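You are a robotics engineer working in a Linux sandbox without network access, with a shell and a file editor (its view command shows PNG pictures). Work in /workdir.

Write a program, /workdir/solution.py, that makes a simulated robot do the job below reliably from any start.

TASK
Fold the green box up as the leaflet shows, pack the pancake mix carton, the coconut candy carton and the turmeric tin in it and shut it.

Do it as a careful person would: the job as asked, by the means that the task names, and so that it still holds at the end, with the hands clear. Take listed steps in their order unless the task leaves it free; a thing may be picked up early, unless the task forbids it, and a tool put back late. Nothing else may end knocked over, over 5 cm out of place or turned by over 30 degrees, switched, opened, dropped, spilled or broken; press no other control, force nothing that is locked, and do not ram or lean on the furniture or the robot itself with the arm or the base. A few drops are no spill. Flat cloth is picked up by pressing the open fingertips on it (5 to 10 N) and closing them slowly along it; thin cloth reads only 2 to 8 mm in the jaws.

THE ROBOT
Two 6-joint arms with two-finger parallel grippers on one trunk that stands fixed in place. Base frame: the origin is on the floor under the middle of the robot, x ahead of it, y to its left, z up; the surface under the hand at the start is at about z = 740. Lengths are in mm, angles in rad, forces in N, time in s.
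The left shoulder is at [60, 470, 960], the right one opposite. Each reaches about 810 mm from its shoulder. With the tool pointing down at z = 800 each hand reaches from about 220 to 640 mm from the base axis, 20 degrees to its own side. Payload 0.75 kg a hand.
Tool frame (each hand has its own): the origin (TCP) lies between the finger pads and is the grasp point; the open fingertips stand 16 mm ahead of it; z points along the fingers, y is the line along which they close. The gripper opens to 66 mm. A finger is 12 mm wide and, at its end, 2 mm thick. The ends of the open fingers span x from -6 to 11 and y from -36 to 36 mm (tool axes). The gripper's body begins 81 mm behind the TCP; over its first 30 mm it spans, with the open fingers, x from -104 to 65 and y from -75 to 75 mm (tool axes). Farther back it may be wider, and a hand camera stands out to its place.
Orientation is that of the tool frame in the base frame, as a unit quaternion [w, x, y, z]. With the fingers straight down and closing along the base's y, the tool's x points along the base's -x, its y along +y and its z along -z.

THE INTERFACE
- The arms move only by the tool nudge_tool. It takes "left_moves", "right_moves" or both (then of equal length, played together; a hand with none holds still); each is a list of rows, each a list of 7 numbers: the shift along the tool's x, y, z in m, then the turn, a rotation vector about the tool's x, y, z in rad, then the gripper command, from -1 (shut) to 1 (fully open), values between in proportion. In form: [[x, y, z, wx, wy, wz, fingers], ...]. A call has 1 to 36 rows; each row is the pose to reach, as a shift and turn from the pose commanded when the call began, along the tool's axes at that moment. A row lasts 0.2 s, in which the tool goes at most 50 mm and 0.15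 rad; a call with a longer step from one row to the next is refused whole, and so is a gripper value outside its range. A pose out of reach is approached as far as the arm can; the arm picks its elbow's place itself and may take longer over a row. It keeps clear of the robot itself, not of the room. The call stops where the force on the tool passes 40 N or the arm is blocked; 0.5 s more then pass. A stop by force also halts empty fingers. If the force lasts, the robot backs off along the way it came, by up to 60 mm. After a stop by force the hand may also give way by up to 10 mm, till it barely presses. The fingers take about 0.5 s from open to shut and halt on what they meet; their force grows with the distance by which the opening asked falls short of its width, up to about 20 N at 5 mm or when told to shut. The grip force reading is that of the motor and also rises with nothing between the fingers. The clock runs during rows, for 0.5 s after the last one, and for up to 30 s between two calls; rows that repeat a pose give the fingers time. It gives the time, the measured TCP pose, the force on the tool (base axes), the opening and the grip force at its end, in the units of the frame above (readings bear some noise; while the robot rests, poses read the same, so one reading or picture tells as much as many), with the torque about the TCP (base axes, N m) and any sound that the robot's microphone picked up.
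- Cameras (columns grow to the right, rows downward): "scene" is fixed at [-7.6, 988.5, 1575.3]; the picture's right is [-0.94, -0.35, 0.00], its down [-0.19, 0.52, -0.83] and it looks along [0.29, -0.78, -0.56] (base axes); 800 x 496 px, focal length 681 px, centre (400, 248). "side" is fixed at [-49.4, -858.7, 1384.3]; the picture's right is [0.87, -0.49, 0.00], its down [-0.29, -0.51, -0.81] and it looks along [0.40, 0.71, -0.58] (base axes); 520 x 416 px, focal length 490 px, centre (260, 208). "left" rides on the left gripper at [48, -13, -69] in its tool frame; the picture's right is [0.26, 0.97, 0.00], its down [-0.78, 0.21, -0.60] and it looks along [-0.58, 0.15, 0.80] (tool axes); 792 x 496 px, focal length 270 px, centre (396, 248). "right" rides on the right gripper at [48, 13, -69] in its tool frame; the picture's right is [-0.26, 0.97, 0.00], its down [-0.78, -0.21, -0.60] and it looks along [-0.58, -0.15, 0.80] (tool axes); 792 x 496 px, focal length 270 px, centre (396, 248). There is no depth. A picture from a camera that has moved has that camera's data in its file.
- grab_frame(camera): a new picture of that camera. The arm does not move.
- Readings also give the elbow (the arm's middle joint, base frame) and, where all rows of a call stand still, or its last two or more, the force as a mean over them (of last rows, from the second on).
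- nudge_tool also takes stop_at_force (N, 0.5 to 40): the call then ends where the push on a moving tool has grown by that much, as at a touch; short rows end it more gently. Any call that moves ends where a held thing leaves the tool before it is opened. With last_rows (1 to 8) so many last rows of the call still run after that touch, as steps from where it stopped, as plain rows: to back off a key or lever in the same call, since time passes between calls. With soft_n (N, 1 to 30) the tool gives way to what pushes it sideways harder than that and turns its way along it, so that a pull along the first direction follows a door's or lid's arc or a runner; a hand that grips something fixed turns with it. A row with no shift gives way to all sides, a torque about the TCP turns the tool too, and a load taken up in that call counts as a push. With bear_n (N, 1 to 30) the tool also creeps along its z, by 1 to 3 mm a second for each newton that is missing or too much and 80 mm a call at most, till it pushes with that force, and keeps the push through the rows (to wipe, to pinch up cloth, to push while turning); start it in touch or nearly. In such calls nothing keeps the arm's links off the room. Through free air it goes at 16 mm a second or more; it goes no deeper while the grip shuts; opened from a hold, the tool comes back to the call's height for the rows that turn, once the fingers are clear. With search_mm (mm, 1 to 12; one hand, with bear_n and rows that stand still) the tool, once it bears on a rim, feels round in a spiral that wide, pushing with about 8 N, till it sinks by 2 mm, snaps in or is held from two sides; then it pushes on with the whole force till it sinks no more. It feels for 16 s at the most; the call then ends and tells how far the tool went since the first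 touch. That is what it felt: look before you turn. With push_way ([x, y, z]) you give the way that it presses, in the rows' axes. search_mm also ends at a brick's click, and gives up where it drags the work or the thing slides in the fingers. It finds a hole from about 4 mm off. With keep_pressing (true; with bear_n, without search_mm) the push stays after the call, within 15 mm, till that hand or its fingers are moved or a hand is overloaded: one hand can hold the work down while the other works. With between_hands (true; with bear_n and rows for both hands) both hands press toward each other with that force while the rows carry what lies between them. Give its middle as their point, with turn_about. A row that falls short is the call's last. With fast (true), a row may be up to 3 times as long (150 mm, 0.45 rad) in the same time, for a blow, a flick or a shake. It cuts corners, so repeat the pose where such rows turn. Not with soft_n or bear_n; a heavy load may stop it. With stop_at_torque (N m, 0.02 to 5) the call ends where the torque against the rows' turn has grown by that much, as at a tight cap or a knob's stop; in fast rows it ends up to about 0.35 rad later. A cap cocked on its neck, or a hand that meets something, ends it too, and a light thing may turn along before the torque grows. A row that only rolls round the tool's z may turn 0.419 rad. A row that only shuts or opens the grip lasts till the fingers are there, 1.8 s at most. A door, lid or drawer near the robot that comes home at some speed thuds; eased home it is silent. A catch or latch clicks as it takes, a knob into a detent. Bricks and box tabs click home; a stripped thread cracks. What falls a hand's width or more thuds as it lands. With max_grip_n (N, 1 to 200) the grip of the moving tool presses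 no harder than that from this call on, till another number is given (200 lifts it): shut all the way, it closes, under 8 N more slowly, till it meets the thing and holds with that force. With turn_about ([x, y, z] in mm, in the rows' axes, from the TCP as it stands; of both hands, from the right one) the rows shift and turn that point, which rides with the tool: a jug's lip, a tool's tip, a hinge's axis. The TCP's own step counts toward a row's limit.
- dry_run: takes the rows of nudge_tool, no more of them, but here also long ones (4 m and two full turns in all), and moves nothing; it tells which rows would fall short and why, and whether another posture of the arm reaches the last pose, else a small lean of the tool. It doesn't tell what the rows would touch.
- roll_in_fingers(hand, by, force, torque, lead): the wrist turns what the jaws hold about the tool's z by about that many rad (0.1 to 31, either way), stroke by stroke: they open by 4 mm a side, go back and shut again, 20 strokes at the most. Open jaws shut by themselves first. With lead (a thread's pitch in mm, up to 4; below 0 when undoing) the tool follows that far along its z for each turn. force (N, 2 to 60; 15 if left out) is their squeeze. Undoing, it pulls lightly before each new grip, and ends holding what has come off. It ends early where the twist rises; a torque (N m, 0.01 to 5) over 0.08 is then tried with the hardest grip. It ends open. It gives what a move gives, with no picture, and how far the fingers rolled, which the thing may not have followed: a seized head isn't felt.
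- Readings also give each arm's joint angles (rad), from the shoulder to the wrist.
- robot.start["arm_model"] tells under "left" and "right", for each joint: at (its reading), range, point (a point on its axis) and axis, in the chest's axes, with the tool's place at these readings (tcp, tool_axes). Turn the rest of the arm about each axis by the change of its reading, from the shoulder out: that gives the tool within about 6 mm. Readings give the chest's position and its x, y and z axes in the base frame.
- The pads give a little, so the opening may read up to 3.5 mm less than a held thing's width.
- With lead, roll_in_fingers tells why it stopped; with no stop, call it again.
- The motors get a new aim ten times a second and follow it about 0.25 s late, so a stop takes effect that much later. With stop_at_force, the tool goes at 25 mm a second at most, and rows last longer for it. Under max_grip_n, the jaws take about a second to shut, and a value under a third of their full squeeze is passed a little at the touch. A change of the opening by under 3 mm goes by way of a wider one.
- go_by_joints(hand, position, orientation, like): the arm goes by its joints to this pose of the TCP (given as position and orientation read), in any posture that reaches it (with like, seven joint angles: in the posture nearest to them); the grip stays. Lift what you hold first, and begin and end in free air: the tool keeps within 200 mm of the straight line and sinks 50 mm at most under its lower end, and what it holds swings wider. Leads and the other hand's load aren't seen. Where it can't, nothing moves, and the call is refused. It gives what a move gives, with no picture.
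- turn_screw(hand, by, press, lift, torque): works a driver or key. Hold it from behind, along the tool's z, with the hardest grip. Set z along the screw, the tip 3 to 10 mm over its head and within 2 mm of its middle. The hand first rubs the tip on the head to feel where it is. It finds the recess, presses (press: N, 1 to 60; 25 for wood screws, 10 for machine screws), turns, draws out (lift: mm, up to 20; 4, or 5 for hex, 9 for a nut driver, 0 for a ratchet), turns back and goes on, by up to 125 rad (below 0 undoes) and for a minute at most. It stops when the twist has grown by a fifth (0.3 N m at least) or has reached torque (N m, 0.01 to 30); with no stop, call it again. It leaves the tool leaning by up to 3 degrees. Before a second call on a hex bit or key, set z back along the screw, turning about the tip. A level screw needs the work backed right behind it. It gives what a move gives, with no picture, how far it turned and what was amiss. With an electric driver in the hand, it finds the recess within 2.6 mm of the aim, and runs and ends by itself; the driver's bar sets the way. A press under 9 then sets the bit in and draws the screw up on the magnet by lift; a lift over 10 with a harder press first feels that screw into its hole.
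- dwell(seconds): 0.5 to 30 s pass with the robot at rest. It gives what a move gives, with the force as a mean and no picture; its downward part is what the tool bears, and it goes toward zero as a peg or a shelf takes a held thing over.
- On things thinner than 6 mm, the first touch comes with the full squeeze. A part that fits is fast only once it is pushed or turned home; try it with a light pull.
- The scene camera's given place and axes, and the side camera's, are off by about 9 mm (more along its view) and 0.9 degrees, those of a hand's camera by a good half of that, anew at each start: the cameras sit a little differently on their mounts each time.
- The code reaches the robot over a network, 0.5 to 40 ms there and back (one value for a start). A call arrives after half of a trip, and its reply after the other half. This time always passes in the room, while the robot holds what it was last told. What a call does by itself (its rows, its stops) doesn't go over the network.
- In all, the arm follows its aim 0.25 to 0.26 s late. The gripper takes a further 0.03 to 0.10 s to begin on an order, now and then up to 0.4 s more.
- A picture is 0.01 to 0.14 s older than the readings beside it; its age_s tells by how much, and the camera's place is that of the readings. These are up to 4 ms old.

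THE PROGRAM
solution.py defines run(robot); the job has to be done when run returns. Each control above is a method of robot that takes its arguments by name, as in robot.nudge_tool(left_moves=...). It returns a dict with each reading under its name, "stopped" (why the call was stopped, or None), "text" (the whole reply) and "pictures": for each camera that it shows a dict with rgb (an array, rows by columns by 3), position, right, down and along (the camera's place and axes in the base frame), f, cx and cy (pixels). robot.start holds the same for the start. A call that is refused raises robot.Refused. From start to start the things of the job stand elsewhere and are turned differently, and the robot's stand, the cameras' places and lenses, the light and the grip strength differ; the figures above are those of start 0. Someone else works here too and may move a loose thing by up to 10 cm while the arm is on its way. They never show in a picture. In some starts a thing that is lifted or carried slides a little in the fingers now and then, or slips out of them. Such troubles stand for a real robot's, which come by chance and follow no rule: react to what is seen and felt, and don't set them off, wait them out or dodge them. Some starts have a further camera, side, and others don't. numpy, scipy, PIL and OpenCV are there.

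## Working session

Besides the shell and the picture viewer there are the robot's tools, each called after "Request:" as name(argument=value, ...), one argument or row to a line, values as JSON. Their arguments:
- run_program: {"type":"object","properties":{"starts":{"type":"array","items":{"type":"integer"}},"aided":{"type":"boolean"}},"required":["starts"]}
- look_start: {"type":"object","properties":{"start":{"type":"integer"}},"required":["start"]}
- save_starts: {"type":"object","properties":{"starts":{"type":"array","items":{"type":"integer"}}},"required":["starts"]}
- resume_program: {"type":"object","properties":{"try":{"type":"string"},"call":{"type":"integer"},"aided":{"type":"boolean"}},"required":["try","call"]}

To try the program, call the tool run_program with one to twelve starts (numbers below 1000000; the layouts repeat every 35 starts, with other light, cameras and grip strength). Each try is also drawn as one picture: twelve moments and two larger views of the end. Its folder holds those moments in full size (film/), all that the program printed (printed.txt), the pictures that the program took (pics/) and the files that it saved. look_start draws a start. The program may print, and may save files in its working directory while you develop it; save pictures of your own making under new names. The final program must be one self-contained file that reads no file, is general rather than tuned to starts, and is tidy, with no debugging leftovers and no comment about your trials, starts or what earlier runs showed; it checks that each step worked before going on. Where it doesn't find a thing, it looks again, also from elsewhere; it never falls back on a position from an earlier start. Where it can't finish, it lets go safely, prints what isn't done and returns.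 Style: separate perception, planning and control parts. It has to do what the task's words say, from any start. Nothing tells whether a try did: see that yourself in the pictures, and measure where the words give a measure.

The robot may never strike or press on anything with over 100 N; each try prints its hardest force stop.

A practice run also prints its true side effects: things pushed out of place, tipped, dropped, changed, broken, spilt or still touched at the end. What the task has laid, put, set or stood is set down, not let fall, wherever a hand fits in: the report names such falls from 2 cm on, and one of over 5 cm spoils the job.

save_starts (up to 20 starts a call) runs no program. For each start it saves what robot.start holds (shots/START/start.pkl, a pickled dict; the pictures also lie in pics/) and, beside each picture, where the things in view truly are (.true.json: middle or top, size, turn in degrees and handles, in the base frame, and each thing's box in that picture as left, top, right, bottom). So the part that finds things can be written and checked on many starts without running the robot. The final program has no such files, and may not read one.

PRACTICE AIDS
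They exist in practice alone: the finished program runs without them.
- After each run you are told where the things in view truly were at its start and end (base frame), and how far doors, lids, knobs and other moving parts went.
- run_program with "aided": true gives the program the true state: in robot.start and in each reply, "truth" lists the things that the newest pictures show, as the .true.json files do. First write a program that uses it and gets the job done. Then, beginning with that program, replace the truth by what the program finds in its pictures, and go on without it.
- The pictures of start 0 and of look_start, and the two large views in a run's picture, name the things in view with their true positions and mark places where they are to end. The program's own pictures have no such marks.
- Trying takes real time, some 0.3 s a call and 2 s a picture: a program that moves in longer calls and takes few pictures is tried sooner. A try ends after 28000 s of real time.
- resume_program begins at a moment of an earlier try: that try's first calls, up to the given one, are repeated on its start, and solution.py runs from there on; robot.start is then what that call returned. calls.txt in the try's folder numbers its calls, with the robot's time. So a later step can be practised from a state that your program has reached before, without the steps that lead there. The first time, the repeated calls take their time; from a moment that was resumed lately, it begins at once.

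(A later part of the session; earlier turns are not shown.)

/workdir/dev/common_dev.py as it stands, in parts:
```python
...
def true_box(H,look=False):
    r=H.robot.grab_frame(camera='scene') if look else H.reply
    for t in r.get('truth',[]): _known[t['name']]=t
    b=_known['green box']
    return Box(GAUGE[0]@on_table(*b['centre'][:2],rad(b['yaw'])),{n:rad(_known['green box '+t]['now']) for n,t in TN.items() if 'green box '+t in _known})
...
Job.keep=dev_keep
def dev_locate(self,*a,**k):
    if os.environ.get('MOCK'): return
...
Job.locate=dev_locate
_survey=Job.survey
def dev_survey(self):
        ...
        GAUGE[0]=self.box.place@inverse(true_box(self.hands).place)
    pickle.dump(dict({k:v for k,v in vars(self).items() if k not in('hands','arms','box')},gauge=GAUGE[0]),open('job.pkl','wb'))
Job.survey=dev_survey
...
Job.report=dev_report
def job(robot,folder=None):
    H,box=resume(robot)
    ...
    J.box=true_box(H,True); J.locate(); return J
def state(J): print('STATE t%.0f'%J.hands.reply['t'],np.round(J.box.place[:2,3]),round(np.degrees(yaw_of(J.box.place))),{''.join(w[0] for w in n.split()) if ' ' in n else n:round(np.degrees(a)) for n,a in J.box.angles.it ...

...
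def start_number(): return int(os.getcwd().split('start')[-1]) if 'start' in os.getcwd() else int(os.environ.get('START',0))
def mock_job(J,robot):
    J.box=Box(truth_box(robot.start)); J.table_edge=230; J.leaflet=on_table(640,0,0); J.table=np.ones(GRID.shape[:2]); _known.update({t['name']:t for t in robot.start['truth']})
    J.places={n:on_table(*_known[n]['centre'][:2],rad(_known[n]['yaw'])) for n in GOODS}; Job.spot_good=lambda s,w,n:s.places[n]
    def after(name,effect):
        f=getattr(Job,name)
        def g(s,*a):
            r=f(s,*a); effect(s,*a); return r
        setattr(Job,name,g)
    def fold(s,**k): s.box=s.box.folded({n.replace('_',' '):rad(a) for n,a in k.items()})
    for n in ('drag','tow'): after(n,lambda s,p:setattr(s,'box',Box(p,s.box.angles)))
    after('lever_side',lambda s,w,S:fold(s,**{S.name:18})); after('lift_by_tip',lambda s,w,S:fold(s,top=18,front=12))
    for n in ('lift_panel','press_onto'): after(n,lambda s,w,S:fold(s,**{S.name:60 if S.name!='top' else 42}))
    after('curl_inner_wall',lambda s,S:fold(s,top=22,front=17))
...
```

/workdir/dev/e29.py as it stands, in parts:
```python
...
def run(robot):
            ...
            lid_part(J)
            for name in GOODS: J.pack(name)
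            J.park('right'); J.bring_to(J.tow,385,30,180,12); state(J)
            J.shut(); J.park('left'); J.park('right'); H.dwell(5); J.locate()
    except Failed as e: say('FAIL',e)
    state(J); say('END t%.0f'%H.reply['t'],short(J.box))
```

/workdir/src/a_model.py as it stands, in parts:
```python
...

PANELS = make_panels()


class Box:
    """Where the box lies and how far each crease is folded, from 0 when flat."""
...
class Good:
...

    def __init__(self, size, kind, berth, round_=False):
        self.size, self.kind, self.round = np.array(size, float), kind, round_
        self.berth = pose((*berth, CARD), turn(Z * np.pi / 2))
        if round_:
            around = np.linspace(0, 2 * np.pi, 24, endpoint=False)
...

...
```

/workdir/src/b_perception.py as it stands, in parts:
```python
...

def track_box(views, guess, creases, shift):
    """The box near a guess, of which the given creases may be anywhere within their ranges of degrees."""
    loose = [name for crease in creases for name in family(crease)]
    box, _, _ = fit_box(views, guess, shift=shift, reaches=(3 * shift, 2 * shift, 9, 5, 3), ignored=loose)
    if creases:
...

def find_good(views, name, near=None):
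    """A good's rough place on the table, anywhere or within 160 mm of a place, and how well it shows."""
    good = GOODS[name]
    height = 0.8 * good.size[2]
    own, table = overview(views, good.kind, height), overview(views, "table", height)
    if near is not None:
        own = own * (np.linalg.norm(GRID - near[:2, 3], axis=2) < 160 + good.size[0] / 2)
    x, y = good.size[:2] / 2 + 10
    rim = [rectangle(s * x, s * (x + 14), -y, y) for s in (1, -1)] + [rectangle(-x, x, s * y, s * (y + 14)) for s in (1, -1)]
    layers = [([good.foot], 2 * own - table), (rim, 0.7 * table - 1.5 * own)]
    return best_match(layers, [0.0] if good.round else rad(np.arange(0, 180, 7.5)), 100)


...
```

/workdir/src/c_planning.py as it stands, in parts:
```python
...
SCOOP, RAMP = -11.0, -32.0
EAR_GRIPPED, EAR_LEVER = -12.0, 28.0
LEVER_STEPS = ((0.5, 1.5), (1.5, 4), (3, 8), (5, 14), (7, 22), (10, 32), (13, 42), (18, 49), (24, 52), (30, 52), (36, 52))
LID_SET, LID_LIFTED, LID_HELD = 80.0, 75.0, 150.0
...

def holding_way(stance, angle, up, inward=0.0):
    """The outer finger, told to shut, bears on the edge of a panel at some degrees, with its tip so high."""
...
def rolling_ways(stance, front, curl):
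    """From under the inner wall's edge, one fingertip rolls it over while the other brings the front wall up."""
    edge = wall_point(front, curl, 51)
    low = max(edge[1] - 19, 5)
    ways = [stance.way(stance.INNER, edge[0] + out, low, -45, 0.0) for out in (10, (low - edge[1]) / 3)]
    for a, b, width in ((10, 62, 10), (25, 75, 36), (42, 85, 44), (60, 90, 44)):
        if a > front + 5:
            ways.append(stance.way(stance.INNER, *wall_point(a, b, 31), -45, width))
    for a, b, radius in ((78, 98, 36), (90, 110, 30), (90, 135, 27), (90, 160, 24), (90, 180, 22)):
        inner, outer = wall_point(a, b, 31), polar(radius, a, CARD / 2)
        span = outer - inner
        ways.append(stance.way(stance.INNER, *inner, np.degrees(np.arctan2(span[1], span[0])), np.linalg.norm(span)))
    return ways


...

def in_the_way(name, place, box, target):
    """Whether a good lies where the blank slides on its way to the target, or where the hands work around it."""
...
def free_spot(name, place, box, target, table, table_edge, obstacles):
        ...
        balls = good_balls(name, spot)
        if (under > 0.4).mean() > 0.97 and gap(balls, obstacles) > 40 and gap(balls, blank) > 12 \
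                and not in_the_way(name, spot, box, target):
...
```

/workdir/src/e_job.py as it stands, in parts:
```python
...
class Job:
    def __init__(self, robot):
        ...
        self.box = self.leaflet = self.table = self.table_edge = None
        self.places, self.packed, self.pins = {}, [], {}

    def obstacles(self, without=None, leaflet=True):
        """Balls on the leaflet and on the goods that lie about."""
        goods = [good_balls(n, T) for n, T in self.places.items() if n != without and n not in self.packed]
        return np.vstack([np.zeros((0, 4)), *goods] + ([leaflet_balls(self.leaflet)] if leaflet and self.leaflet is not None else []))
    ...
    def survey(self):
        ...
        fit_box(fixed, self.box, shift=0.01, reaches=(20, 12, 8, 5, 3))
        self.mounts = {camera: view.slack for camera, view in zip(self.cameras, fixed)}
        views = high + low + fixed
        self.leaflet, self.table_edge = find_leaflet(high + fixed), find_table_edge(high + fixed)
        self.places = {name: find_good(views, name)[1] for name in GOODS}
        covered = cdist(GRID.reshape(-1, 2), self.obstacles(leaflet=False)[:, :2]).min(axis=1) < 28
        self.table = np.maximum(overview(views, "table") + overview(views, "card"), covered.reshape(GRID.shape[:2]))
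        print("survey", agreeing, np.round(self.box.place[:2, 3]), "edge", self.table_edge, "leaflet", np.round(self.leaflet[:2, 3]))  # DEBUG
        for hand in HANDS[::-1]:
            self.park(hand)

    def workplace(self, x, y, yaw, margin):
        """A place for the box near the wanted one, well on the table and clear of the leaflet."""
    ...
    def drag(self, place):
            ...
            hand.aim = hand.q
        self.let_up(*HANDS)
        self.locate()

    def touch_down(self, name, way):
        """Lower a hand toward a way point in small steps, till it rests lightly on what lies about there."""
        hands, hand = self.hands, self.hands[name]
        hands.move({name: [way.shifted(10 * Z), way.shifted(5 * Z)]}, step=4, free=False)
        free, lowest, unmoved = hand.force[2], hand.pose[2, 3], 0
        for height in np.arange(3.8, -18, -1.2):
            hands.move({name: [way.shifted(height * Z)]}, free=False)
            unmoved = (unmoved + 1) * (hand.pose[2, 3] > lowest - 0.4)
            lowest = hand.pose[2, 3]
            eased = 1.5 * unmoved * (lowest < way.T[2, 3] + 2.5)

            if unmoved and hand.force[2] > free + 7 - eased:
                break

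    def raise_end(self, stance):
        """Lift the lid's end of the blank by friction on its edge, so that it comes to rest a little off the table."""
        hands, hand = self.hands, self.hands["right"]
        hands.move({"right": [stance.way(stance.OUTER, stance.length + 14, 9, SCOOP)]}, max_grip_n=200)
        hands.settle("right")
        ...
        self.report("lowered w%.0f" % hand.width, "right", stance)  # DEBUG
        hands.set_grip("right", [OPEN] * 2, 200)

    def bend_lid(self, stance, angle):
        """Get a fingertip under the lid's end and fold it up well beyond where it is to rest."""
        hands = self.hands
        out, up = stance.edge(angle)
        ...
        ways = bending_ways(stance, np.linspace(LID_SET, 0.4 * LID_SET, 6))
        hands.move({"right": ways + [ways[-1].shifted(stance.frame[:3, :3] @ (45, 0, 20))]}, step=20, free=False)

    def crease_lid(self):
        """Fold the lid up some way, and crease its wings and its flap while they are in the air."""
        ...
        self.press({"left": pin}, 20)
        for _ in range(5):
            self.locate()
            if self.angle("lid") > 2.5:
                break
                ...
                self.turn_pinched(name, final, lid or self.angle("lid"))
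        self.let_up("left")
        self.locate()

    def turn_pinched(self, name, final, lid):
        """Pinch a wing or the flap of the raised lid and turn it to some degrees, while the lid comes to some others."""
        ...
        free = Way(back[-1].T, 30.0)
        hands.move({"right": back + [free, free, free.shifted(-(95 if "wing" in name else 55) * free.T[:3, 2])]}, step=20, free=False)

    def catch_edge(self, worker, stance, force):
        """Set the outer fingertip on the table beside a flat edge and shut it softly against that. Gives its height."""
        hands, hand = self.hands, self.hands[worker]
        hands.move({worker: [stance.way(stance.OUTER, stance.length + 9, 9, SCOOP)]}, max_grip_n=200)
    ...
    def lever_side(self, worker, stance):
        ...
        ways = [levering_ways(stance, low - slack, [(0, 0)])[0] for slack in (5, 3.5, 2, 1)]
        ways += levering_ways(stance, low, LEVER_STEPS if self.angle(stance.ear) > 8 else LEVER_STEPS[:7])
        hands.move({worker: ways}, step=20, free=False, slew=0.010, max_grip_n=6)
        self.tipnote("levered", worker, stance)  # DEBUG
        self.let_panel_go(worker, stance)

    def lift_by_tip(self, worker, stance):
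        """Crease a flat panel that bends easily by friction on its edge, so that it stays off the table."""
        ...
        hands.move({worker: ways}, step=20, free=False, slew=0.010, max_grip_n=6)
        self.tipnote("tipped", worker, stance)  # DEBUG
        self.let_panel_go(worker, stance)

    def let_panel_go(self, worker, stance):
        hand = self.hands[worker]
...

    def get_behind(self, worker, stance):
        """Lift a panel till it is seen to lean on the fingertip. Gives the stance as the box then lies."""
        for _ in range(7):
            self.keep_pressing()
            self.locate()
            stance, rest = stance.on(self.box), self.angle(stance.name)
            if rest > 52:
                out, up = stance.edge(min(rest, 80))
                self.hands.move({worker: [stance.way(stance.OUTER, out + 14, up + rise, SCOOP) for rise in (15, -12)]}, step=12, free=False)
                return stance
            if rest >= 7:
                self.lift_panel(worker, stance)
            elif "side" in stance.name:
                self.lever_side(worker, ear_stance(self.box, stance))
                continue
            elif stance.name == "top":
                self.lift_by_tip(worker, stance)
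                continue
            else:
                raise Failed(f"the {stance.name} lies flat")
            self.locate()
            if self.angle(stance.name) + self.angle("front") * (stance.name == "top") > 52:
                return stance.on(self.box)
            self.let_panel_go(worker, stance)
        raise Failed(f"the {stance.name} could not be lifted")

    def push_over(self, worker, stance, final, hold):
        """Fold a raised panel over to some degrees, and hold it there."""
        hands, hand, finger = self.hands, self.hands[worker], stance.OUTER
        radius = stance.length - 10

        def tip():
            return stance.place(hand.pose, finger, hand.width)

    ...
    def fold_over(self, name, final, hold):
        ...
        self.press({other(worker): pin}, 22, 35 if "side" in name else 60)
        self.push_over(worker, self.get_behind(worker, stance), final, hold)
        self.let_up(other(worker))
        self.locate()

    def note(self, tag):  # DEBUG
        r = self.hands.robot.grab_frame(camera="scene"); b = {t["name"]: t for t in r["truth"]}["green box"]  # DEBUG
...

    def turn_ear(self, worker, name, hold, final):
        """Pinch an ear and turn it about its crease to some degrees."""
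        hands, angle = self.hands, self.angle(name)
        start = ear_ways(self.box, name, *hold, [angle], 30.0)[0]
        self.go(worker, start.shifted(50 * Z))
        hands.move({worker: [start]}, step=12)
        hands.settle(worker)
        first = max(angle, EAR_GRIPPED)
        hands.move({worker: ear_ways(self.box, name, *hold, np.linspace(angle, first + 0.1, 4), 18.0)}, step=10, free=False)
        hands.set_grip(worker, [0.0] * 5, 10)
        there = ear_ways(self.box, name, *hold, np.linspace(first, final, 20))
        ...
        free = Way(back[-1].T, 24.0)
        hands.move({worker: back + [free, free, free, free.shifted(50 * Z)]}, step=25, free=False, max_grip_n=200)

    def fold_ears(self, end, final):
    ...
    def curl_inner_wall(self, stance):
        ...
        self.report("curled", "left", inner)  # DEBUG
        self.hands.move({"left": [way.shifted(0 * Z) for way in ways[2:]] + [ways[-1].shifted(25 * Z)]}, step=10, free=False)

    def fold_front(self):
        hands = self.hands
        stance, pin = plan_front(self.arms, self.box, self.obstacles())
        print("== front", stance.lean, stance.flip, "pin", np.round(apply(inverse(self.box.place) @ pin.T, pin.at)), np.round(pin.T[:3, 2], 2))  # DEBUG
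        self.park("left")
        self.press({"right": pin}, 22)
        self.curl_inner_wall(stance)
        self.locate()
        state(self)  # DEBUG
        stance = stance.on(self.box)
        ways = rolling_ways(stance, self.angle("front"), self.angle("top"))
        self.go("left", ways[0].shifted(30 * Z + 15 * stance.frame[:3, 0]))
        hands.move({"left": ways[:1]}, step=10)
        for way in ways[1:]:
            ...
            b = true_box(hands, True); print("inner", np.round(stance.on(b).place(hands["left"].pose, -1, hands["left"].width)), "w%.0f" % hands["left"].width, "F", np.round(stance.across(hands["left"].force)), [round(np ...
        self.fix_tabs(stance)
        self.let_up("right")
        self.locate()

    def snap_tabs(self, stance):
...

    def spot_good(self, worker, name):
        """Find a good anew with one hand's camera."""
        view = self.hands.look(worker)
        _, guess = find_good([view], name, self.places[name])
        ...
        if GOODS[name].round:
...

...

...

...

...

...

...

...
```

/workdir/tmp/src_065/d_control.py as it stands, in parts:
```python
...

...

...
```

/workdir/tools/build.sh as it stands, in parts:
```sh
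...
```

```bash
cd /workdir; cp -r src tmp/src_066b; python3 - <<'E'
def sub(s,a,b,n=1):
    assert s.count(a)>=1,a
    return s.replace(a,b,n)
p='/workdir/src/a_model.py'; s=open(p).read()
s=sub(s,'''PANELS = make_panels()
''','''PANELS = make_panels()
TRAVEL = {"side": (0, 105), "ear": (-54, 108), "front": (0, 93), "top": (0, 96), "inner": (0, 111),
          "back": (0, 92), "lid": (0, 94), "wing": (0, 111), "flap": (0, 99)}
''')
s=sub(s,'''    def __init__(self, size, kind, berth, round_=False):
        self.size, self.kind, self.round = np.array(size, float), kind, round_
''','''    def __init__(self, size, kind, berth, round_=False):
        self.size, self.kind, self.round = np.array(size, float), kind, round_
        self.plain = 0.38 if round_ else 0.52
''')
open(p,'w').write(s)

p='/workdir/src/b_perception.py'; s=open(p).read()
s=sub(s,'''def track_box(views, guess, creases, shift):
    """The box near a guess, of which the given creases may be anywhere within their ranges of degrees."""
    loose = [name for crease in creases for name in family(crease)]
''','''def misfit(views, box):
    """How much of the box's silhouette the pictures show as bare table."""
    table = card = 1e-3
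    for view in views:
        inside = cv2.erode(view.silhouette(box), np.ones((5, 5), np.uint8)) > 0
        weight = 12 if view.mounted else 1
        table, card = table + weight * view.kinds["table"][inside].sum(), card + weight * view.kinds["card"][inside].sum()
    return table / (table + card)


def search_place(views, box):
    """The box slid and turned till its silhouette covers the most green."""
    def moved(values):
        return Box(on_table(*(box.place[:2, 3] + values[:2]), yaw_of(box.place) + values[2] / 200), box.angles)

    def cost(values):
        return -sum(view.greens[view.silhouette(moved(values)) > 0].sum() * (12 if view.mounted else 1) for view in views)

    simplex = np.vstack([np.zeros(3), 40 * np.eye(3)])
    return moved(minimize(cost, simplex[0], method="Nelder-Mead", options={"initial_simplex": simplex, "xatol": 2, "fatol": 1e9}).x)


def track_box(views, guess, creases, shift):
    """The box near a guess, of which the given creases may be anywhere within their ranges of degrees."""
    loose = [name for crease in creases for name in family(crease)]
''')
s=sub(s,'''def find_good(views, name, near=None):
    """A good's rough place on the table, anywhere or within 160 mm of a place, and how well it shows."""
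    good = GOODS[name]
    height = 0.8 * good.size[2]
    own, table = overview(views, good.kind, height), overview(views, "table", height)
    if near is not None:
        own = own * (np.linalg.norm(GRID - near[:2, 3], axis=2) < 160 + good.size[0] / 2)
''','''def find_table(views):
    """The cells of the grid that belong to the table, with those under the things on it."""
    seen = (overview(views, "table") + overview(views, "card") > 0.4).astype(np.uint8)
    seen = cv2.morphologyEx(seen, cv2.MORPH_OPEN, np.ones((3, 3), np.uint8))
    return cv2.morphologyEx(seen, cv2.MORPH_CLOSE, cv2.getStructuringElement(cv2.MORPH_ELLIPSE, (31, 31))) > 0


def find_good(views, name, cells):
    """A good's rough place on some cells of the grid, or None."""
    good = GOODS[name]
    height = 0.8 * good.size[2]
    own = overview(views, good.kind, height) * cells
    table = overview(views, "table", height) + overview(views, "card", height)
''')
s=sub(s,'''    return best_match(layers, [0.0] if good.round else rad(np.arange(0, 180, 7.5)), 100)
''','''    cover, place = best_match(layers, [0.0] if good.round else rad(np.arange(0, 180, 7.5)), 100)
    print("  found", name[:7], round(cover, 2), np.round(place[:2, 3]))  # DEBUG
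    return place if cover > 0.6 else None
''')
open(p,'w').write(s)

p='/workdir/src/c_planning.py'; s=open(p).read()
s=sub(s,'''def holding_way(''','''def plan_glance(arm, box, stance, obstacles):
    """A way point from which the hand's camera sees a panel's free edge slantwise, or None."""
    stance = Stance(Box(box.place), stance.name, stance.along, stance.lean, stance.flip)
    out, _, up = apply(inverse(stance.frame), card_balls(box, family(stance.name))[:, :3]).max(axis=0)
    options = [((105 - abs(aside)) / 12 + rise / 50, [way], way) for aside, rise in product((-105, -85, -65, 65, 85, 105), (45, 70))
               for way in [stance.way(stance.MIDDLE, out + aside, up + rise, 0)]]
    best = rank(arm, options, [(obstacles, 30, 0)])
    return best[0][1] if best and best[0][0] < 12 else None


def holding_way(''')
s=sub(s,'''    edge = wall_point(front, curl, 51)
    low = max(edge[1] - 19, 5)
    ways = [stance.way(stance.INNER, edge[0] + out, low, -45, 0.0) for out in (10, (low - edge[1]) / 3)]
    for a, b, width in ((10, 62, 10), (25, 75, 36), (42, 85, 44), (60, 90, 44)):
        if a > front + 5:
            ways.append(stance.way(stance.INNER, *wall_point(a, b, 31), -45, width))
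    for a, b, radius in ((78, 98, 36), (90, 110, 30), (90, 135, 27), (90, 160, 24), (90, 180, 22)):
        inner, outer = wall_point(a, b, 31), polar(radius, a, CARD / 2)
        span = outer - inner
        ways.append(stance.way(stance.INNER, *inner, np.degrees(np.arctan2(span[1], span[0])), np.linalg.norm(span)))
    return ways
''','''    def astride(a, b, radius):
        return spanning(stance, wall_point(a, b, 31), polar(radius, a, CARD / 2))

    if curl > 80:
        first = astride(front, curl, 34)
        ways = [Way(first.T, min(first.grip + 20, OPEN)), first]
    else:
        edge = wall_point(front, curl, 51)
        low = max(edge[1] - 19, 5)
        ways = [stance.way(stance.INNER, edge[0] + out, low, -45, 0.0) for out in (10, (low - edge[1]) / 3)]
        ways += [stance.way(stance.INNER, *wall_point(a, b, 31), -45, width)
                 for a, b, width in ((10, 62, 10), (25, 75, 36), (42, 85, 44), (60, 90, 44)) if a > front + 5]
    return ways + [astride(max(a, front), max(b, curl), radius)
                   for a, b, radius in ((78, 98, 36), (90, 110, 30), (90, 135, 27), (90, 160, 24), (90, 180, 22))]
''')
s=sub(s,"(under > 0.4).mean() > 0.97","under.mean() > 0.97")
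open(p,'w').write(s)

p='/workdir/src/d_control.py'; s=open(p).read()
s=sub(s,'''        self.heard = ""
        self.carrying = False
''','''        self.mounts, self.heard = {}, ""
''')
s=sub(s,"        return View(picture)\n","        return View(picture, mount=self.mounts.get(camera))\n")
s=sub(s,' and not self.carrying','')
open(p,'w').write(s)

p='/workdir/src/e_job.py'; s=open(p).read()
s=sub(s,"self.places, self.packed, self.pins = {}, [], {}","self.places, self.pins, self.loose = {}, {}, {}")
s=sub(s,"if n != without and n not in self.packed]","if n != without and not self.packed(n)]")
s=sub(s,'''    def obstacles(self''','''    def packed(self, name):
        """Whether a good lies in the box."""
        return in_the_box(name, self.places[name], self.box)

    def obstacles(self''')
s=sub(s,'''        self.mounts = {camera: view.slack for camera, view in zip(self.cameras, fixed)}
''','''        hands.mounts = {camera: view.camera for camera, view in zip(self.cameras, fixed)}
''')
a=s.index("        self.places = {name: find_good"); b=s.index('        print("survey"')
s=s[:a]+'''        self.table = find_table(views)
        if self.leaflet is not None:
            x, y = apply(inverse(self.leaflet), np.dstack([GRID, np.zeros(GRID.shape[:2])]))[..., :2].transpose(2, 0, 1)
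            self.table &= (x < 0) | (np.abs(y) > 215)
'''+s[b:]
s=sub(s,'''        for hand in HANDS[::-1]:
            self.park(hand)

''','''        for name in GOODS:
            self.look_for(name, views)
        for hand in HANDS[::-1]:
            self.park(hand)

    def look_over(self, look=HIGH_LOOKS[1]):
        """Pictures of the whole table, with both hands high up and out of the way."""
        for h in HANDS[::-1]:
            self.go(h, Way(looking_pose(self.arms[h].side, *look), OPEN))
        return [self.hands.look(camera) for camera in (*HANDS, *self.cameras)]

    def look_for(self, name, views=()):
        """Find a good wherever it lies on the table, from more places as long as it does not show."""
        views = list(views)
        for look in (None, *HIGH_LOOKS[::-1], OUTER_LOOKS[-1]):
            views += self.look_over(look) if look else []
            place = find_good(views, name, self.table) if views else None
            if place is not None:
                self.places[name] = place
                return
        raise Failed(f"the {name} was not found")

    def expect(self, name, usual, low=None, high=None):
        """Take a crease to stand at its usual degrees. With a range, the next look measures it."""
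        self.box = self.box.folded({name: rad(usual)})
        if high is not None:
            self.loose[name] = (low, high)

    def locate(self, views=(), cameras=None):
        """Bring the model of the box up to date, with new pictures of all cameras that see anything."""
        cameras = [h for h in HANDS if h not in self.pins] + self.cameras if cameras is None else cameras
        views = [*views, *map(self.hands.look, cameras)]
        loose, self.loose = self.loose, {}
        self.keep("see", views, dict(guess=(self.box.place, self.box.angles), loose=loose, pins=list(self.pins)))  # DEBUG
        box = track_box(views, self.box, loose, 4 if self.pins else 9)
        print("  misfit %.3f" % misfit(views, box))  # DEBUG
        if misfit(views, box) > 0.04:
            box = min(box, track_box(views, search_place(views, self.box), loose, 9), key=lambda b: misfit(views, b))
        shift, self.box = apart(self.box.place, box.place)[0], box
        for name in self.riding:
            self.places[name] = box.place @ self.riding[name]
        if self.pins and shift > 25:
            raise Failed("the box has moved")

    def inspect(self, worker, stance):
        """Locate the box from where a hand is and also from aside, so that even a slight lift of a panel shows."""
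        hands = self.hands
        here, views = Way(hands[worker].goal, OPEN), [hands.look(worker)]
        obstacles = np.vstack([self.obstacles(), standing_balls(self.box), hands.balls(other(worker))])
        glance = plan_glance(self.arms[worker], self.box, stance, obstacles)
        if glance:
            self.go(worker, glance)
        self.locate(views)
        if glance:
            self.go(worker, here)

''')
s=sub(s,"self.places, self.pins, self.loose = {}, {}, {}","self.places, self.riding, self.pins, self.loose = {}, {}, {}, {}")
s=sub(s,'''    def packed(self, name):
        """Whether a good lies in the box."""
        return in_the_box(name, self.places[name], self.box)

''','')
s=sub(s,"not self.packed(n)]","n not in self.riding]")
s=sub(s,'''        self.let_up(*HANDS)
        self.locate()

    def touch_down''','''        self.let_up(*HANDS)
        self.box = Box(place, self.box.angles)
        self.locate()

    def touch_down''')
s=sub(s,'''        hands.set_grip("right", [OPEN] * 2, 200)

    def bend_lid''','''        hands.set_grip("right", [OPEN] * 2, 200)
        hands.move({"right": [stance.way(stance.OUTER, stance.length + 14, 62, SCOOP)]}, step=15, free=False)
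        self.expect("lid", 3, 0, 16)

    def bend_lid''')
s=sub(s,'''(45, 0, 20))]}, step=20, free=False)
''','''(45, 0, 20))]}, step=20, free=False)
        self.expect("lid", 35, 0, 50)
''')
a=s.index('        for _ in range(5):\n            self.locate()\n            if self.angle("lid") > 2.5'); b=s.index('    def turn_pinched')
s=s[:a]+'''        self.locate()
        for _ in range(7):
            if self.angle("lid") > 25:
                break
            if self.angle("lid") > 2:
                self.bend_lid(stance.on(self.box), self.angle("lid"))
            else:
                self.raise_end(stance.on(self.box))
            self.inspect("right", stance)
        else:
            raise Failed("the lid could not be lifted")
        for name in ("far wing", "near wing", "flap"):
            for _ in range(2):
                if self.angle(name) < PRECREASED and self.angle("lid") > 10:
                    self.turn_pinched(name, *((108, 1) if name == "flap" else (88, self.angle("lid"))))
                    self.locate()
        self.let_up("left")
        self.locate()

'''+s[b:]
s=sub(s,'''* free.T[:3, 2])]}, step=20, free=False)

    def catch_edge''','''* free.T[:3, 2])]}, step=20, free=False)
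        self.expect(name, 0.6 * final - 6, 0, 90)
        self.expect("lid", max(lid, 12), 0, 45)

    def catch_edge''')
s=sub(s,'''        ways += levering_ways(stance, low, LEVER_STEPS if self.angle(stance.ear) > 8 else LEVER_STEPS[:7])
''','''        deep = self.angle(stance.ear) > 7
        ways += levering_ways(stance, low, LEVER_STEPS if deep else LEVER_STEPS[:7])
''')
s=sub(s,'''        self.tipnote("levered", worker, stance)  # DEBUG
''','''        self.tipnote("levered", worker, stance)  # DEBUG
        self.expect(stance.name, 15 if deep else 1, 0, 36)
        self.expect(stance.ear, 27 if deep else 13, -3, 60)
''')
s=sub(s,'''        self.tipnote("tipped", worker, stance)  # DEBUG
''','''        self.tipnote("tipped", worker, stance)  # DEBUG
        self.expect("top", 13, 0, 39)
        self.expect("inner", 4)
''')
a=s.index('    def get_behind'); b=s.index('    def push_over')
s=s[:a]+'''    def get_behind(self, worker, stance):
        """Lift a panel till it is seen to lean on the fingertip. Gives the stance as the box then lies."""
        name = stance.name
        self.locate()
        for _ in range(8):
            self.keep_pressing()
            stance, rest, front = stance.on(self.box), self.angle(name), self.angle("front")
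            if rest > 52:
                out, up = stance.edge(min(rest, 85))
                self.hands.move({worker: [stance.way(stance.OUTER, out + 14, up + rise, SCOOP) for rise in (15, -12)]}, step=12, free=False)
                return stance
            if rest >= 6:
                self.lift_panel(worker, stance)
                if name == "top":
                    self.expect("front", 23)
                self.expect(name, 48 if name == "top" else 77, 0, 93)
                self.locate()
                if self.angle(name) > (32 if name == "top" else 55):
                    return stance.on(self.box)
                self.let_panel_go(worker, stance)
                if name == "top":
                    self.expect("front", front, 0, 30)
                self.expect(name, rest, 0, 60)
            elif "side" in name:
                self.lever_side(worker, ear_stance(self.box, stance))
            elif name == "top":
                self.lift_by_tip(worker, stance)
            else:
                break
            self.inspect(worker, stance)
        raise Failed(f"the {name} could not be lifted")

'''+s[b:]
s=sub(s,'''        self.push_over(worker, self.get_behind(worker, stance), final, hold)
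        self.let_up(other(worker))
        self.locate()
''','''        if "wing" in name:
            self.expect("lid", 0)
        self.push_over(worker, self.get_behind(worker, stance), final, hold)
        self.expect(name, 0.6 * final - 5, 30, 111)
        if "side" in name:
            self.expect(name.replace("side", "front ear"), -21)
            self.expect(name.replace("side", "back ear"), -21)
        self.locate()
        self.let_up(other(worker))
        if "wing" in name:
            self.expect("lid", 7, 0, 20)
            self.locate()
''')
a=s.index('    def note(self'); b=s.index('    def turn_ear')
s=s[:a]+s[b:]
s=sub(s,'''        hands, angle = self.hands, self.angle(name)
        start = ear_ways(self.box, name, *hold, [angle], 30.0)[0]
        self.go(worker, start.shifted(50 * Z))
        hands.move({worker: [start]}, step=12)
''','''        hands, angle = self.hands, self.angle(name)
        self.go(worker, ear_ways(self.box, name, *hold, [angle], OPEN)[0].shifted(55 * Z))
        self.expect(name, angle, angle - 30, angle + 30)
        self.locate()
        angle = self.angle(name)
        start = ear_ways(self.box, name, *hold, [angle], 30.0)[0]
        hands.move({worker: [start.shifted(35 * Z), start]}, step=12)
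''')
s=sub(s,'''free.shifted(50 * Z)]}, step=25, free=False, max_grip_n=200)
''','''free.shifted(25 * Z), Way(free.shifted(55 * Z).T, OPEN)]},
                   step=25, free=False, max_grip_n=200)
        self.expect(name, 88, -45, 108)
        self.locate()
''')
s=sub(s,'''            self.locate()
            self.turn_ear(worker, name, hold, final)
        self.let_up(other(worker))
        self.locate()
''','''            if self.angle(name) < EAR_FOLDED:
                self.turn_ear(worker, name, hold, final)
        self.let_up(other(worker))
''')
s=sub(s,'''[ways[-1].shifted(25 * Z)]}, step=10, free=False)
''','''[ways[-1].shifted(25 * Z)]}, step=10, free=False)
        self.expect("inner", 6)
        self.expect("top", 17, 0, 60)
        self.expect("front", 20, 0, 45)
        self.inspect("left", stance)
''')
s=sub(s,'''        self.curl_inner_wall(stance)
        self.locate()
        state(self)  # DEBUG
''','''        if self.angle("top") < 80:
            self.curl_inner_wall(stance)
''')
s=sub(s,'''        self.go("left", ways[0].shifted(30 * Z + 15 * stance.frame[:3, 0]))
''','''        self.go("left", ways[0].shifted(-25 * ways[0].T[:3, 2] + 20 * Z))
''')
s=sub(s,'''        self.fix_tabs(stance)
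        self.let_up("right")
        self.locate()
''','''        for name in family("front"):
            self.expect(name, 90)
        self.fix_tabs(stance)
        self.expect("front", 90, 39, 93)
        self.locate()
        self.let_up("right")
''')
a=s.index('    def spot_good'); b=s.index('    def carry(')
s=s[:a]+'''    def spot_good(self, worker, name):
        """Measure a good's place with one hand's camera. Gives whether it plainly lies about where it was thought."""
        view, guess = self.hands.look(worker), self.places[name]
        place, sharpness = fit_good([view], name, guess, guess[2, 3] - TABLE_Z)
        print("  spot", name[:7], np.round(place[:2, 3] - guess[:2, 3]), round(sharpness, 2))  # DEBUG
        self.keep("spot", [view], (name, guess))  # DEBUG
        if sharpness < GOODS[name].plain or apart(place, guess)[0] > 25:
            return False
        self.places[name] = pose(place[:3, 3], guess[:3, :3]) if GOODS[name].round else place
        return True

    def pick_up(self, name, berth):
        """Take a good off what it lies on. Gives the hand, its hold on the good, and how the good is to lie."""
        hands = self.hands
        for tries_left in (2, 1, 0):
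            worker, hold, end = plan_carry(self.arms, name, self.places[name], berth, self.obstacles(name), standing_balls(self.box))
            self.park(other(worker))
            self.go(worker, Way(pose(80 * Z) @ self.places[name] @ hold, OPEN))
            before = self.places[name]
            if self.spot_good(worker, name) or not tries_left:
                break
            self.look_for(name)
            if apart(before, self.places[name])[0] < 8:
                self.go(worker, Way(pose(80 * Z) @ before @ hold, OPEN))
                self.places[name] = before
                break
        place = self.places[name]
        hands.move({worker: [pose(up * Z) @ place @ hold for up in (55, 28)]})
        hands.settle(worker)
        hands.move({worker: [place @ hold]}, step=8)
        hands.set_grip(worker, [0.0] * 4, 200)
        print(name[:7], worker, "width", hands[worker].width, hands.reply[worker + "_gripper_force"], np.round(berth[:2, 3]))  # DEBUG
        hands.move({worker: [pose(up * Z) @ place @ hold for up in (14, 14, 14)]}, step=4, free=False)
        print("  lifted", hands[worker].width, hands[worker].force)  # DEBUG
        return worker, hold, end

'''+s[b:]
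s=sub(s,'''                self.let_up(worker)
                self.places[name] = end
                return
            hands.set_grip(worker, [OPEN] * 2, 200)
            self.let_up(worker)
''','''                self.let_up(worker, height=60)
                hands.move({worker: [Way(pose(80 * Z) @ end @ hold, OPEN)] * 3})
                self.places[name] = end
                self.spot_good(worker, name)
                return
            hands.set_grip(worker, [OPEN] * 2, 200)
            self.let_up(worker)
            self.look_for(name)
''')
s=sub(s,'''        self.packed.append(name)
        self.locate()
''','''        self.locate()
        if in_the_box(name, self.places[name], self.box):
            self.riding[name] = inverse(self.box.place) @ self.places[name]
''')
s=sub(s,'''        self.go("left", wall_hold(self.box, -25, 34.0))
''','''        self.park("right")
        self.go("left", wall_hold(self.box, -45, OPEN))
        self.locate()
        self.go("left", wall_hold(self.box, -20, 34.0))
''')
s=sub(s,'''        self.let_up("left")
        self.locate()

    def lid_note''','''        self.let_up("left", height=60)
        self.box = there
        self.locate()

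    def lid_note''')
s=sub(s,'''free.shifted(-50 * free.T[:3, 2])]}, step=18, free=False)
        self.locate()
''','''free.shifted(-50 * free.T[:3, 2])]}, step=18, free=False)
        self.expect("back", 33, 0, 60)
        self.expect("lid", self.angle("lid"), 0, 35)
        self.locate()
''')
s=sub(s,'''        self.lift_lid(lifting)
''','''        self.locate()
        if self.angle("back") + self.angle("lid") < 28:
            self.lift_lid(lifting.on(self.box))
''')
s=sub(s,'''        hands.move({"left": [pose(-up * pin.T''','''        self.pins = {}
        hands.move({"left": [pose(-up * pin.T''')
s=sub(s,'''        self.lid_note("braced")  # DEBUG
''','''        self.lid_note("braced")  # DEBUG
        self.expect("lid", LID_HELD - 90, 40, 75)
''')
s=sub(s,'''        self.lid_note("end")  # DEBUG
''','''        self.lid_note("end")  # DEBUG
        self.expect("lid", 90)
        self.expect("flap", 90)
        self.review(("back", "lid", "near wing", "far wing", "flap"))
''')
a=s.index('    def attempt('); 
s=s[:a]+'''    def review(self, creases):
        """Look at the box from high up, with some creases anywhere in their travel."""
        self.loose = {name: TRAVEL[name.split()[-1]] for name in creases}
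        self.locate(self.look_over(), [])

    def attempt(self, what, creases, step, *arguments):
        """Run a step that works on some creases. Where it goes wrong, let go and see how things stand."""
        try:
            step(*arguments)
        except (Failed, self.hands.robot.Refused) as trouble:
            print(f"Trouble with {what}: {trouble}")
            self.withdraw()
            self.review(creases)
        state(self)  # DEBUG

    def bring_to(self, move, x, y, yaw, margin):
        """Get the box to about a place."""
        target = self.workplace(x, y, yaw, margin)
        for near in ((13, rad(4.5)), (15, rad(6)), (22, rad(8))):
            if np.any(np.greater(apart(self.box.place, target), near)):
                self.attempt("placing the box", (), move, target)

    def achieve(self, what, least, place, step, *arguments):
        """With the box in a place, try a step till some creases are seen to be folded by their least degrees."""
        for tries_left in (3, 2, 1, 0):
            if all(self.angle(name) > degrees - 4 * (3 - tries_left) for name, degrees in least.items()):
                return
            if tries_left:
                self.bring_to(*place)
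                self.attempt(what, dict.fromkeys(n for name in least for n in family(name)), step, *arguments)
        raise Failed(f"{what} did not work")

    def fold_tray(self):
        self.make_room(self.workplace(390, 15, 172, 12))
        for name, margin in (("far side", 14), ("near side", 8)):
            self.achieve("folding the " + name, {name: 87}, (self.drag, 390, 15, 172, margin), self.fold_over, name, 158, 5)
        place = (self.drag, 390, 5, 176, 8)
        for end, final in (("front", 154), ("back", 160)):
            least = {f"{side} {end} ear": EAR_FOLDED for side in ("near", "far")}
            self.achieve(f"folding the {end} ears", least, place, self.fold_ears, end, final)
        self.achieve("folding the front wall", {"front": 84, "top": 170}, place, self.fold_front)

    def fold_lid(self):
        place = (self.tow, 385, 160, 180, 12)
        least = dict.fromkeys(("far wing", "near wing", "flap"), PRECREASED) | {"lid": -9}
        self.achieve("creasing the lid", least, place, self.crease_lid)
        for name in ("far wing", "near wing"):
            self.achieve("folding the " + name, {name: 90}, place, self.fold_over, name, 164, 5)

    def pack_goods(self):
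        for name in GOODS:
            for _ in range(3):
                if name not in self.riding:
                    self.attempt("packing the " + name, (), self.pack, name)
            if name not in self.riding:
                raise Failed(f"the {name} could not be packed")

    def shut_box(self):
        self.achieve("shutting the box", {"back": 88, "lid": 88}, (self.tow, 385, 30, 180, 12), self.shut)
'''
open(p,'w').write(s)
p='/workdir/src/c_planning.py'; s=open(p).read()
s=sub(s,'''EAR_GRIPPED, EAR_LEVER = -12.0, 28.0
''','''EAR_GRIPPED, EAR_LEVER, EAR_FOLDED, PRECREASED = -12.0, 28.0, 80.0, 22.0
''')
s=sub(s,'''def in_the_way(''','''def in_the_box(name, place, box):
    return np.abs(apply(inverse(box.place) @ place, GOODS[name].foot)[:, :2]).max() < HALF_WIDTH + 2


def in_the_way(''')
open(p,'w').write(s)

p='/workdir/dev/common_dev.py'; s=open(p).read()
a=s.index('def dev_locate'); b=s.index('_survey=Job.survey')
s=s[:a]+'''_look=Hands.look
class Spy:
    def __init__(s,robot): s.robot=robot; s.Refused=robot.Refused; s.start=robot.start
    def grab_frame(s,**k):
        r=s.robot.grab_frame(**k)
        for t in r.get('truth',[]): _known[t['name']]=t
        return r
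    def __getattr__(s,n): return getattr(s.robot,n)
_locate=Job.locate
OVERRIDE=[True]
def dev_locate(self,*a,**k):
    loose=dict(self.loose)
    if os.environ.get('MOCK'): self.loose={}; return
    try: _locate(self,*a,**k)
    finally:
      if 'green box' in _known:
        t=true_box(self.hands); b=self.box
        d=apply(inverse(t.place),b.place[:3,3])[:2]; dy=np.degrees(wrap(yaw_of(b.place)-yaw_of(t.place)))
        errs={n:np.degrees(b.angles[n]-t.angles[n]) for n in PANELS}
        lim=lambda n:(2.5 if t.angles['lid']+t.angles['back']<.15 else 6) if n in('lid','back') else 30 if n in('top','inner','front') else 14 if 'ear' in n else 10
        bad=[n for n in loose if abs(errs[n])>lim(n)]; far=np.abs(d).max()>8 or abs(dy)>3
        print('  SEE k%d'%_count[0],'BAD' if bad or far else '',np.round(d,1),'%.1f'%dy,' '.join('%s%s %.0f:%+.0f'%('' if n in loose else '~',''.join(w[0] for w in n.split()) if ' ' in n else n,np.degrees(t.angles[n]),e) for n,e in errs.items() if n in loose or abs(e)>9))
        pickle.dump((t.place,t.angles),open('k%03d_true.pkl'%_count[0],'wb'))
        if OVERRIDE[0] and (bad or far): self.box=Box(t.place,b.angles|{n:t.angles[n] for n in loose})
Job.locate=dev_locate
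'''+s[b:]
s=sub(s,"gauge=GAUGE[0]),open('job.pkl'","gauge=GAUGE[0],mounts=self.hands.mounts),open('job.pkl'")
s=sub(s,"    r=H.robot.grab_frame(camera='scene') if look else H.reply\n    for t in r.get('truth',[]): _known[t['name']]=t\n","    if look: H.robot.grab_frame(camera='scene')\n    if 'green box' not in _known: return Box(np.eye(4))\n")
s=sub(s,"class Spy:","class Spy:\n    def _t(s,r):\n        for t in r.get('truth',[]): _known[t['name']]=t\n        return r\n    def nudge_tool(s,**k): return s._t(s.robot.nudge_tool(**k))\n    def dwell(s,**k): return s._t(s.robot.dwell(**k))")
a=s.index('def job(robot'); b=s.index('def state(J)')
s=s[:a]+'''def job(robot,folder):
    H,box=resume(robot); H.robot=Spy(robot)
    J=Job.__new__(Job); J.hands=H; J.arms={h:H[h].arm for h in HANDS}
    vars(J).update(pickle.load(open('/workdir/runs/%s/job.pkl'%folder,'rb'))); GAUGE[0]=J.gauge; H.mounts=J.mounts
    for c in (*HANDS,*J.cameras): H.robot.grab_frame(camera=c)
    J.box=true_box(H)
    for n in GOODS:
        if n in _known: J.places[n]=GAUGE[0]@on_table(*_known[n]['centre'][:2],rad(_known[n]['yaw']))
        if in_the_box(n,J.places[n],J.box): J.riding[n]=inverse(J.box.place)@J.places[n]
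    return J
'''+s[b:]
a=s.index('def mock_job')
s=s[:a]+'''def mock_job(J,robot):
    J.box=Box(truth_box(robot.start)); J.table_edge=230; J.leaflet=on_table(640,0,0); J.table=np.ones(GRID.shape[:2],bool); _known.update({t['name']:t for t in robot.start['truth']})
    J.places={n:on_table(*_known[n]['centre'][:2],rad(_known[n]['yaw'])) for n in GOODS}; Job.spot_good=lambda s,w,n:True
    def after(name,effect):
        f=getattr(Job,name)
        def g(s,*a):
            r=f(s,*a); effect(s,*a); return r
        setattr(Job,name,g)
    after('snap_tabs',lambda s,S:setattr(s.hands,'heard','click, click'))
    after('pick_up',lambda s,n,b:[setattr(s.hands[h],'width',GOODS[n].size[1]) for h in HANDS])
    Job.carry=lambda s,n,b:(s.pick_up(n,b),s.let_up(*HANDS),s.places.__setitem__(n,b))
'''
open(p,'w').write(s)
E
cat > dev/e30.py <<'E'
def run(robot):
    J=Job(Spy(robot)); H=J.hands
    rep=Job.report
    Job.report=lambda s,t,*a:rep(s,t,*a) if t not in('down',) else None
    try:
        mock_job(J,robot) if os.environ.get('MOCK') else J.survey()
        if start_number() in FLAT:
            J.make_room(J.workplace(385,160,180,12)); J.tow=J.drag; J.fold_lid()
        else:
            J.fold_tray(); J.fold_lid(); J.pack_goods(); J.shut_box()
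    except Failed as e: say('FAIL',e)
    say('END t%.0f'%H.reply['t'],short(true_box(H)))
FLAT=(0,7)
E
tools/build.sh dev/common_dev.py dev/e30.py; cd tmp; time START=1 N=900 python3 ../tools/mock.py | grep -E "plan|STATE|FAIL|Trouble|END|Error|mock|MOCK"
```

```text
MOCK unreachable left
MOCK unreachable left
MOCK unreachable left
MOCK unreachable right
MOCK unreachable right
MOCK unreachable right
MOCK unreachable right
MOCK unreachable right
  plan carrying the coconut candy carton 0.2
  plan carrying the turmeric tin 0.0
  plan sliding the blank 0.1
  plan sliding the blank 0.1
STATE t0 [390.  15.] 172 {}
  plan the far side 9.8
MOCK unreachable left
MOCK unreachable left
MOCK unreachable left
STATE t0 [390.  15.] 172 {'fs': 90, 'ffe': -21, 'fbe': -21}
  plan the near side 14.2
MOCK unreachable right
MOCK unreachable right
MOCK unreachable right
MOCK unreachable right
MOCK unreachable right
MOCK unreachable right
MOCK unreachable right
MOCK unreachable right
MOCK unreachable right
MOCK unreachable right
MOCK unreachable right
STATE t0 [390.  15.] 172 {'ns': 90, 'nfe': -21, 'nbe': -21, 'fs': 90, 'ffe': -21, 'fbe': -21}
  plan the near front ear 0.0
  plan the far front ear 3.0
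  plan holding the box 1.9
STATE t0 [390.  15.] 172 {'ns': 90, 'nfe': 88, 'nbe': -21, 'fs': 90, 'ffe': 88, 'fbe': -21}
  plan the near back ear 3.0
  plan the far back ear 1.1
  plan holding the box 3.0
MOCK unreachable right
MOCK unreachable right
MOCK unreachable right
MOCK unreachable right
MOCK unreachable right
MOCK unreachable right
MOCK unreachable right
MOCK unreachable right
MOCK unreachable right
MOCK unreachable right
MOCK unreachable right
MOCK unreachable right
MOCK unreachable right
MOCK unreachable right
MOCK unreachable right
MOCK unreachable right
STATE t0 [390.  15.] 172 {'ns': 90, 'nfe': 88, 'nbe': 88, 'fs': 90, 'ffe': 88, 'fbe': 88}
  plan the front wall 0.0
  plan holding the box 1.3
STATE t0 [390.  15.] 172 {'front': 90, 'top': 90, 'inner': 90, 'ns': 90, 'nfe': 88, 'nbe': 88, 'fs': 90, 'ffe': 88, 'fbe': 88}
STATE t0 [385. 160.] 180 {'front': 90, 'top': 90, 'inner': 90, 'ns': 90, 'nfe': 88, 'nbe': 88, 'fs': 90, 'ffe': 88, 'fbe': 88}
  plan lifting the lid 1.0
  plan holding the box 1.3
  plan the far wing 0.0
  plan the near wing 0.5
  plan the flap 0.0
STATE t0 [385. 160.] 180 {'front': 90, 'top': 90, 'inner': 90, 'lid': 12, 'flap': 59, 'ns': 90, 'nfe': 88, 'nbe': 88, 'nw': 47, 'fs': 90, 'ffe': 88, 'fbe': 88, 'fw': 47}
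  plan the far wing 8.3
MOCK unreachable left
MOCK unreachable left
STATE t0 [385. 160.] 180 {'front': 90, 'top': 90, 'inner': 90, 'lid': 7, 'flap': 59, 'ns': 90, 'nfe': 88, 'nbe': 88, 'nw': 47, 'fs': 90, 'ffe': 88, 'fbe': 88, 'fw': 93}
  plan the near wing 7.5
STATE t0 [385. 160.] 180 {'front': 90, 'top': 90, 'inner': 90, 'lid': 7, 'flap': 59, 'ns': 90, 'nfe': 88, 'nbe': 88, 'nw': 93, 'fs': 90, 'ffe': 88, 'fbe': 88, 'fw': 93}
  plan carrying the pancake mix carton 9.3
STATE t0 [385. 160.] 180 {'front': 90, 'top': 90, 'inner': 90, 'lid': 7, 'flap': 59, 'ns': 90, 'nfe': 88, 'nbe': 88, 'nw': 93, 'fs': 90, 'ffe': 88, 'fbe': 88, 'fw': 93}
  plan carrying the coconut candy carton 0.7
STATE t0 [385. 160.] 180 {'front': 90, 'top': 90, 'inner': 90, 'lid': 7, 'flap': 59, 'ns': 90, 'nfe': 88, 'nbe': 88, 'nw': 93, 'fs': 90, 'ffe': 88, 'fbe': 88, 'fw': 93}
  plan carrying the turmeric tin 0.5
STATE t0 [385. 160.] 180 {'front': 90, 'top': 90, 'inner': 90, 'lid': 7, 'flap': 59, 'ns': 90, 'nfe': 88, 'nbe': 88, 'nw': 93, 'fs': 90, 'ffe': 88, 'fbe': 88, 'fw': 93}
STATE t0 [385.  30.] 180 {'front': 90, 'top': 90, 'inner': 90, 'lid': 7, 'flap': 59, 'ns': 90, 'nfe': 88, 'nbe': 88, 'nw': 93, 'fs': 90, 'ffe': 88, 'fbe': 88, 'fw': 93}
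  plan raising the lid 4.6
  plan raising the lid 0.0
  plan holding the box 3.8
  plan tucking the flap in 1.1
STATE t0 [385.  30.] 180 {'front': 90, 'top': 90, 'inner': 90, 'back': 90, 'lid': 90, 'flap': 90, 'ns': 90, 'nfe': 88, 'nbe': 88, 'nw': 93, 'fs': 90, 'ffe': 88, 'fbe': 88, 'fw': 93}
END t0 
mock time 872 calls 576
real	0m13.519s
user	0m13.515s
sys	0m0.116s
```

```bash
cd /workdir; python3 - <<'E'
p='/workdir/tools/mock.py'; s=open(p).read()
s=s.replace("s0=common.start(0)","K=int(os.environ.get('LAYOUT',0)); s0=common.start(K)").replace("common.truth(0)","common.truth(K)")
s=s.replace("if q is None: print('MOCK unreachable',h); continue","""if q is None:
                    T=T0@S.pose(np.array(r[:3])*1000,S.turn(r[3:6])); lim=s.arm[h].limits; s.arm[h].limits=lim*3+[-1,1]; q=s.arm[h].joints(T,s.q[h]); s.arm[h].limits=lim
                    import traceback; print('MOCK unreachable',h,None if q is None else np.round(q,2),[f.name for f in traceback.extract_stack()][-8:-4]); continue""")
open(p,'w').write(s)
p='/workdir/dev/common_dev.py'; s=open(p).read()
s=s.replace("J.table_edge=230; J.leaflet=on_table(640,0,0); J.table=np.ones(GRID.shape[:2],bool);","V=[View(p) for p in robot.start['pictures'].values()]; J.table_edge=find_table_edge(V); J.leaflet=find_leaflet(V); J.table=GRID[...,0]>J.table_edge; print('edge',J.table_edge,'leaflet',None if J.leaflet is None else np.round(J.leaflet[:2,3]));")
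open(p,'w').write(s)
E
tools/build.sh dev/common_dev.py dev/e30.py; cd tmp; START=1 N=900 python3 ../tools/mock.py | grep -E "MOCK|edge " | awk '{k=$3 $(NF-1) $NF} !(k in s){s[k]=1;print}'; python3 -c "
import pickle;print(pickle.load(open('/workdir/shots/0/start.pkl','rb'))['arm_model']['left']['range'])"
```

```text
MOCK unreachable left [ 1.16  1.22  1.65 -1.41  0.37  1.87] ['get_behind', 'keep_pressing', 'move', 'play']
MOCK unreachable right [0.87 1.21 1.17 0.69 0.57 0.48] ['get_behind', 'keep_pressing', 'move', 'play']
edge 192.0 leaflet [580.   4.]
MOCK unreachable right [ 1.09  0.25  1.75 -0.07  1.01  3.08] ['turn_ear', 'go', 'go', 'play']
MOCK unreachable right [ 1.06  0.57  1.7  -0.07  0.94  3.07] ['attempt', 'fold_ears', 'turn_ear', 'settle']
edge w0 tip [27.3 -1.3] r,u 27.3 -1.3 F [-0. -1.] ang 0.0 [149.  26.]
[[-3.05433, 3.05433], [-1.81514, 1.22173], [0.0, 0.0], [0.03491, 3.10669], [-3.05433, 3.05433], [-1.8326, 2.19911], [-3.05433, 3.05433]]
```

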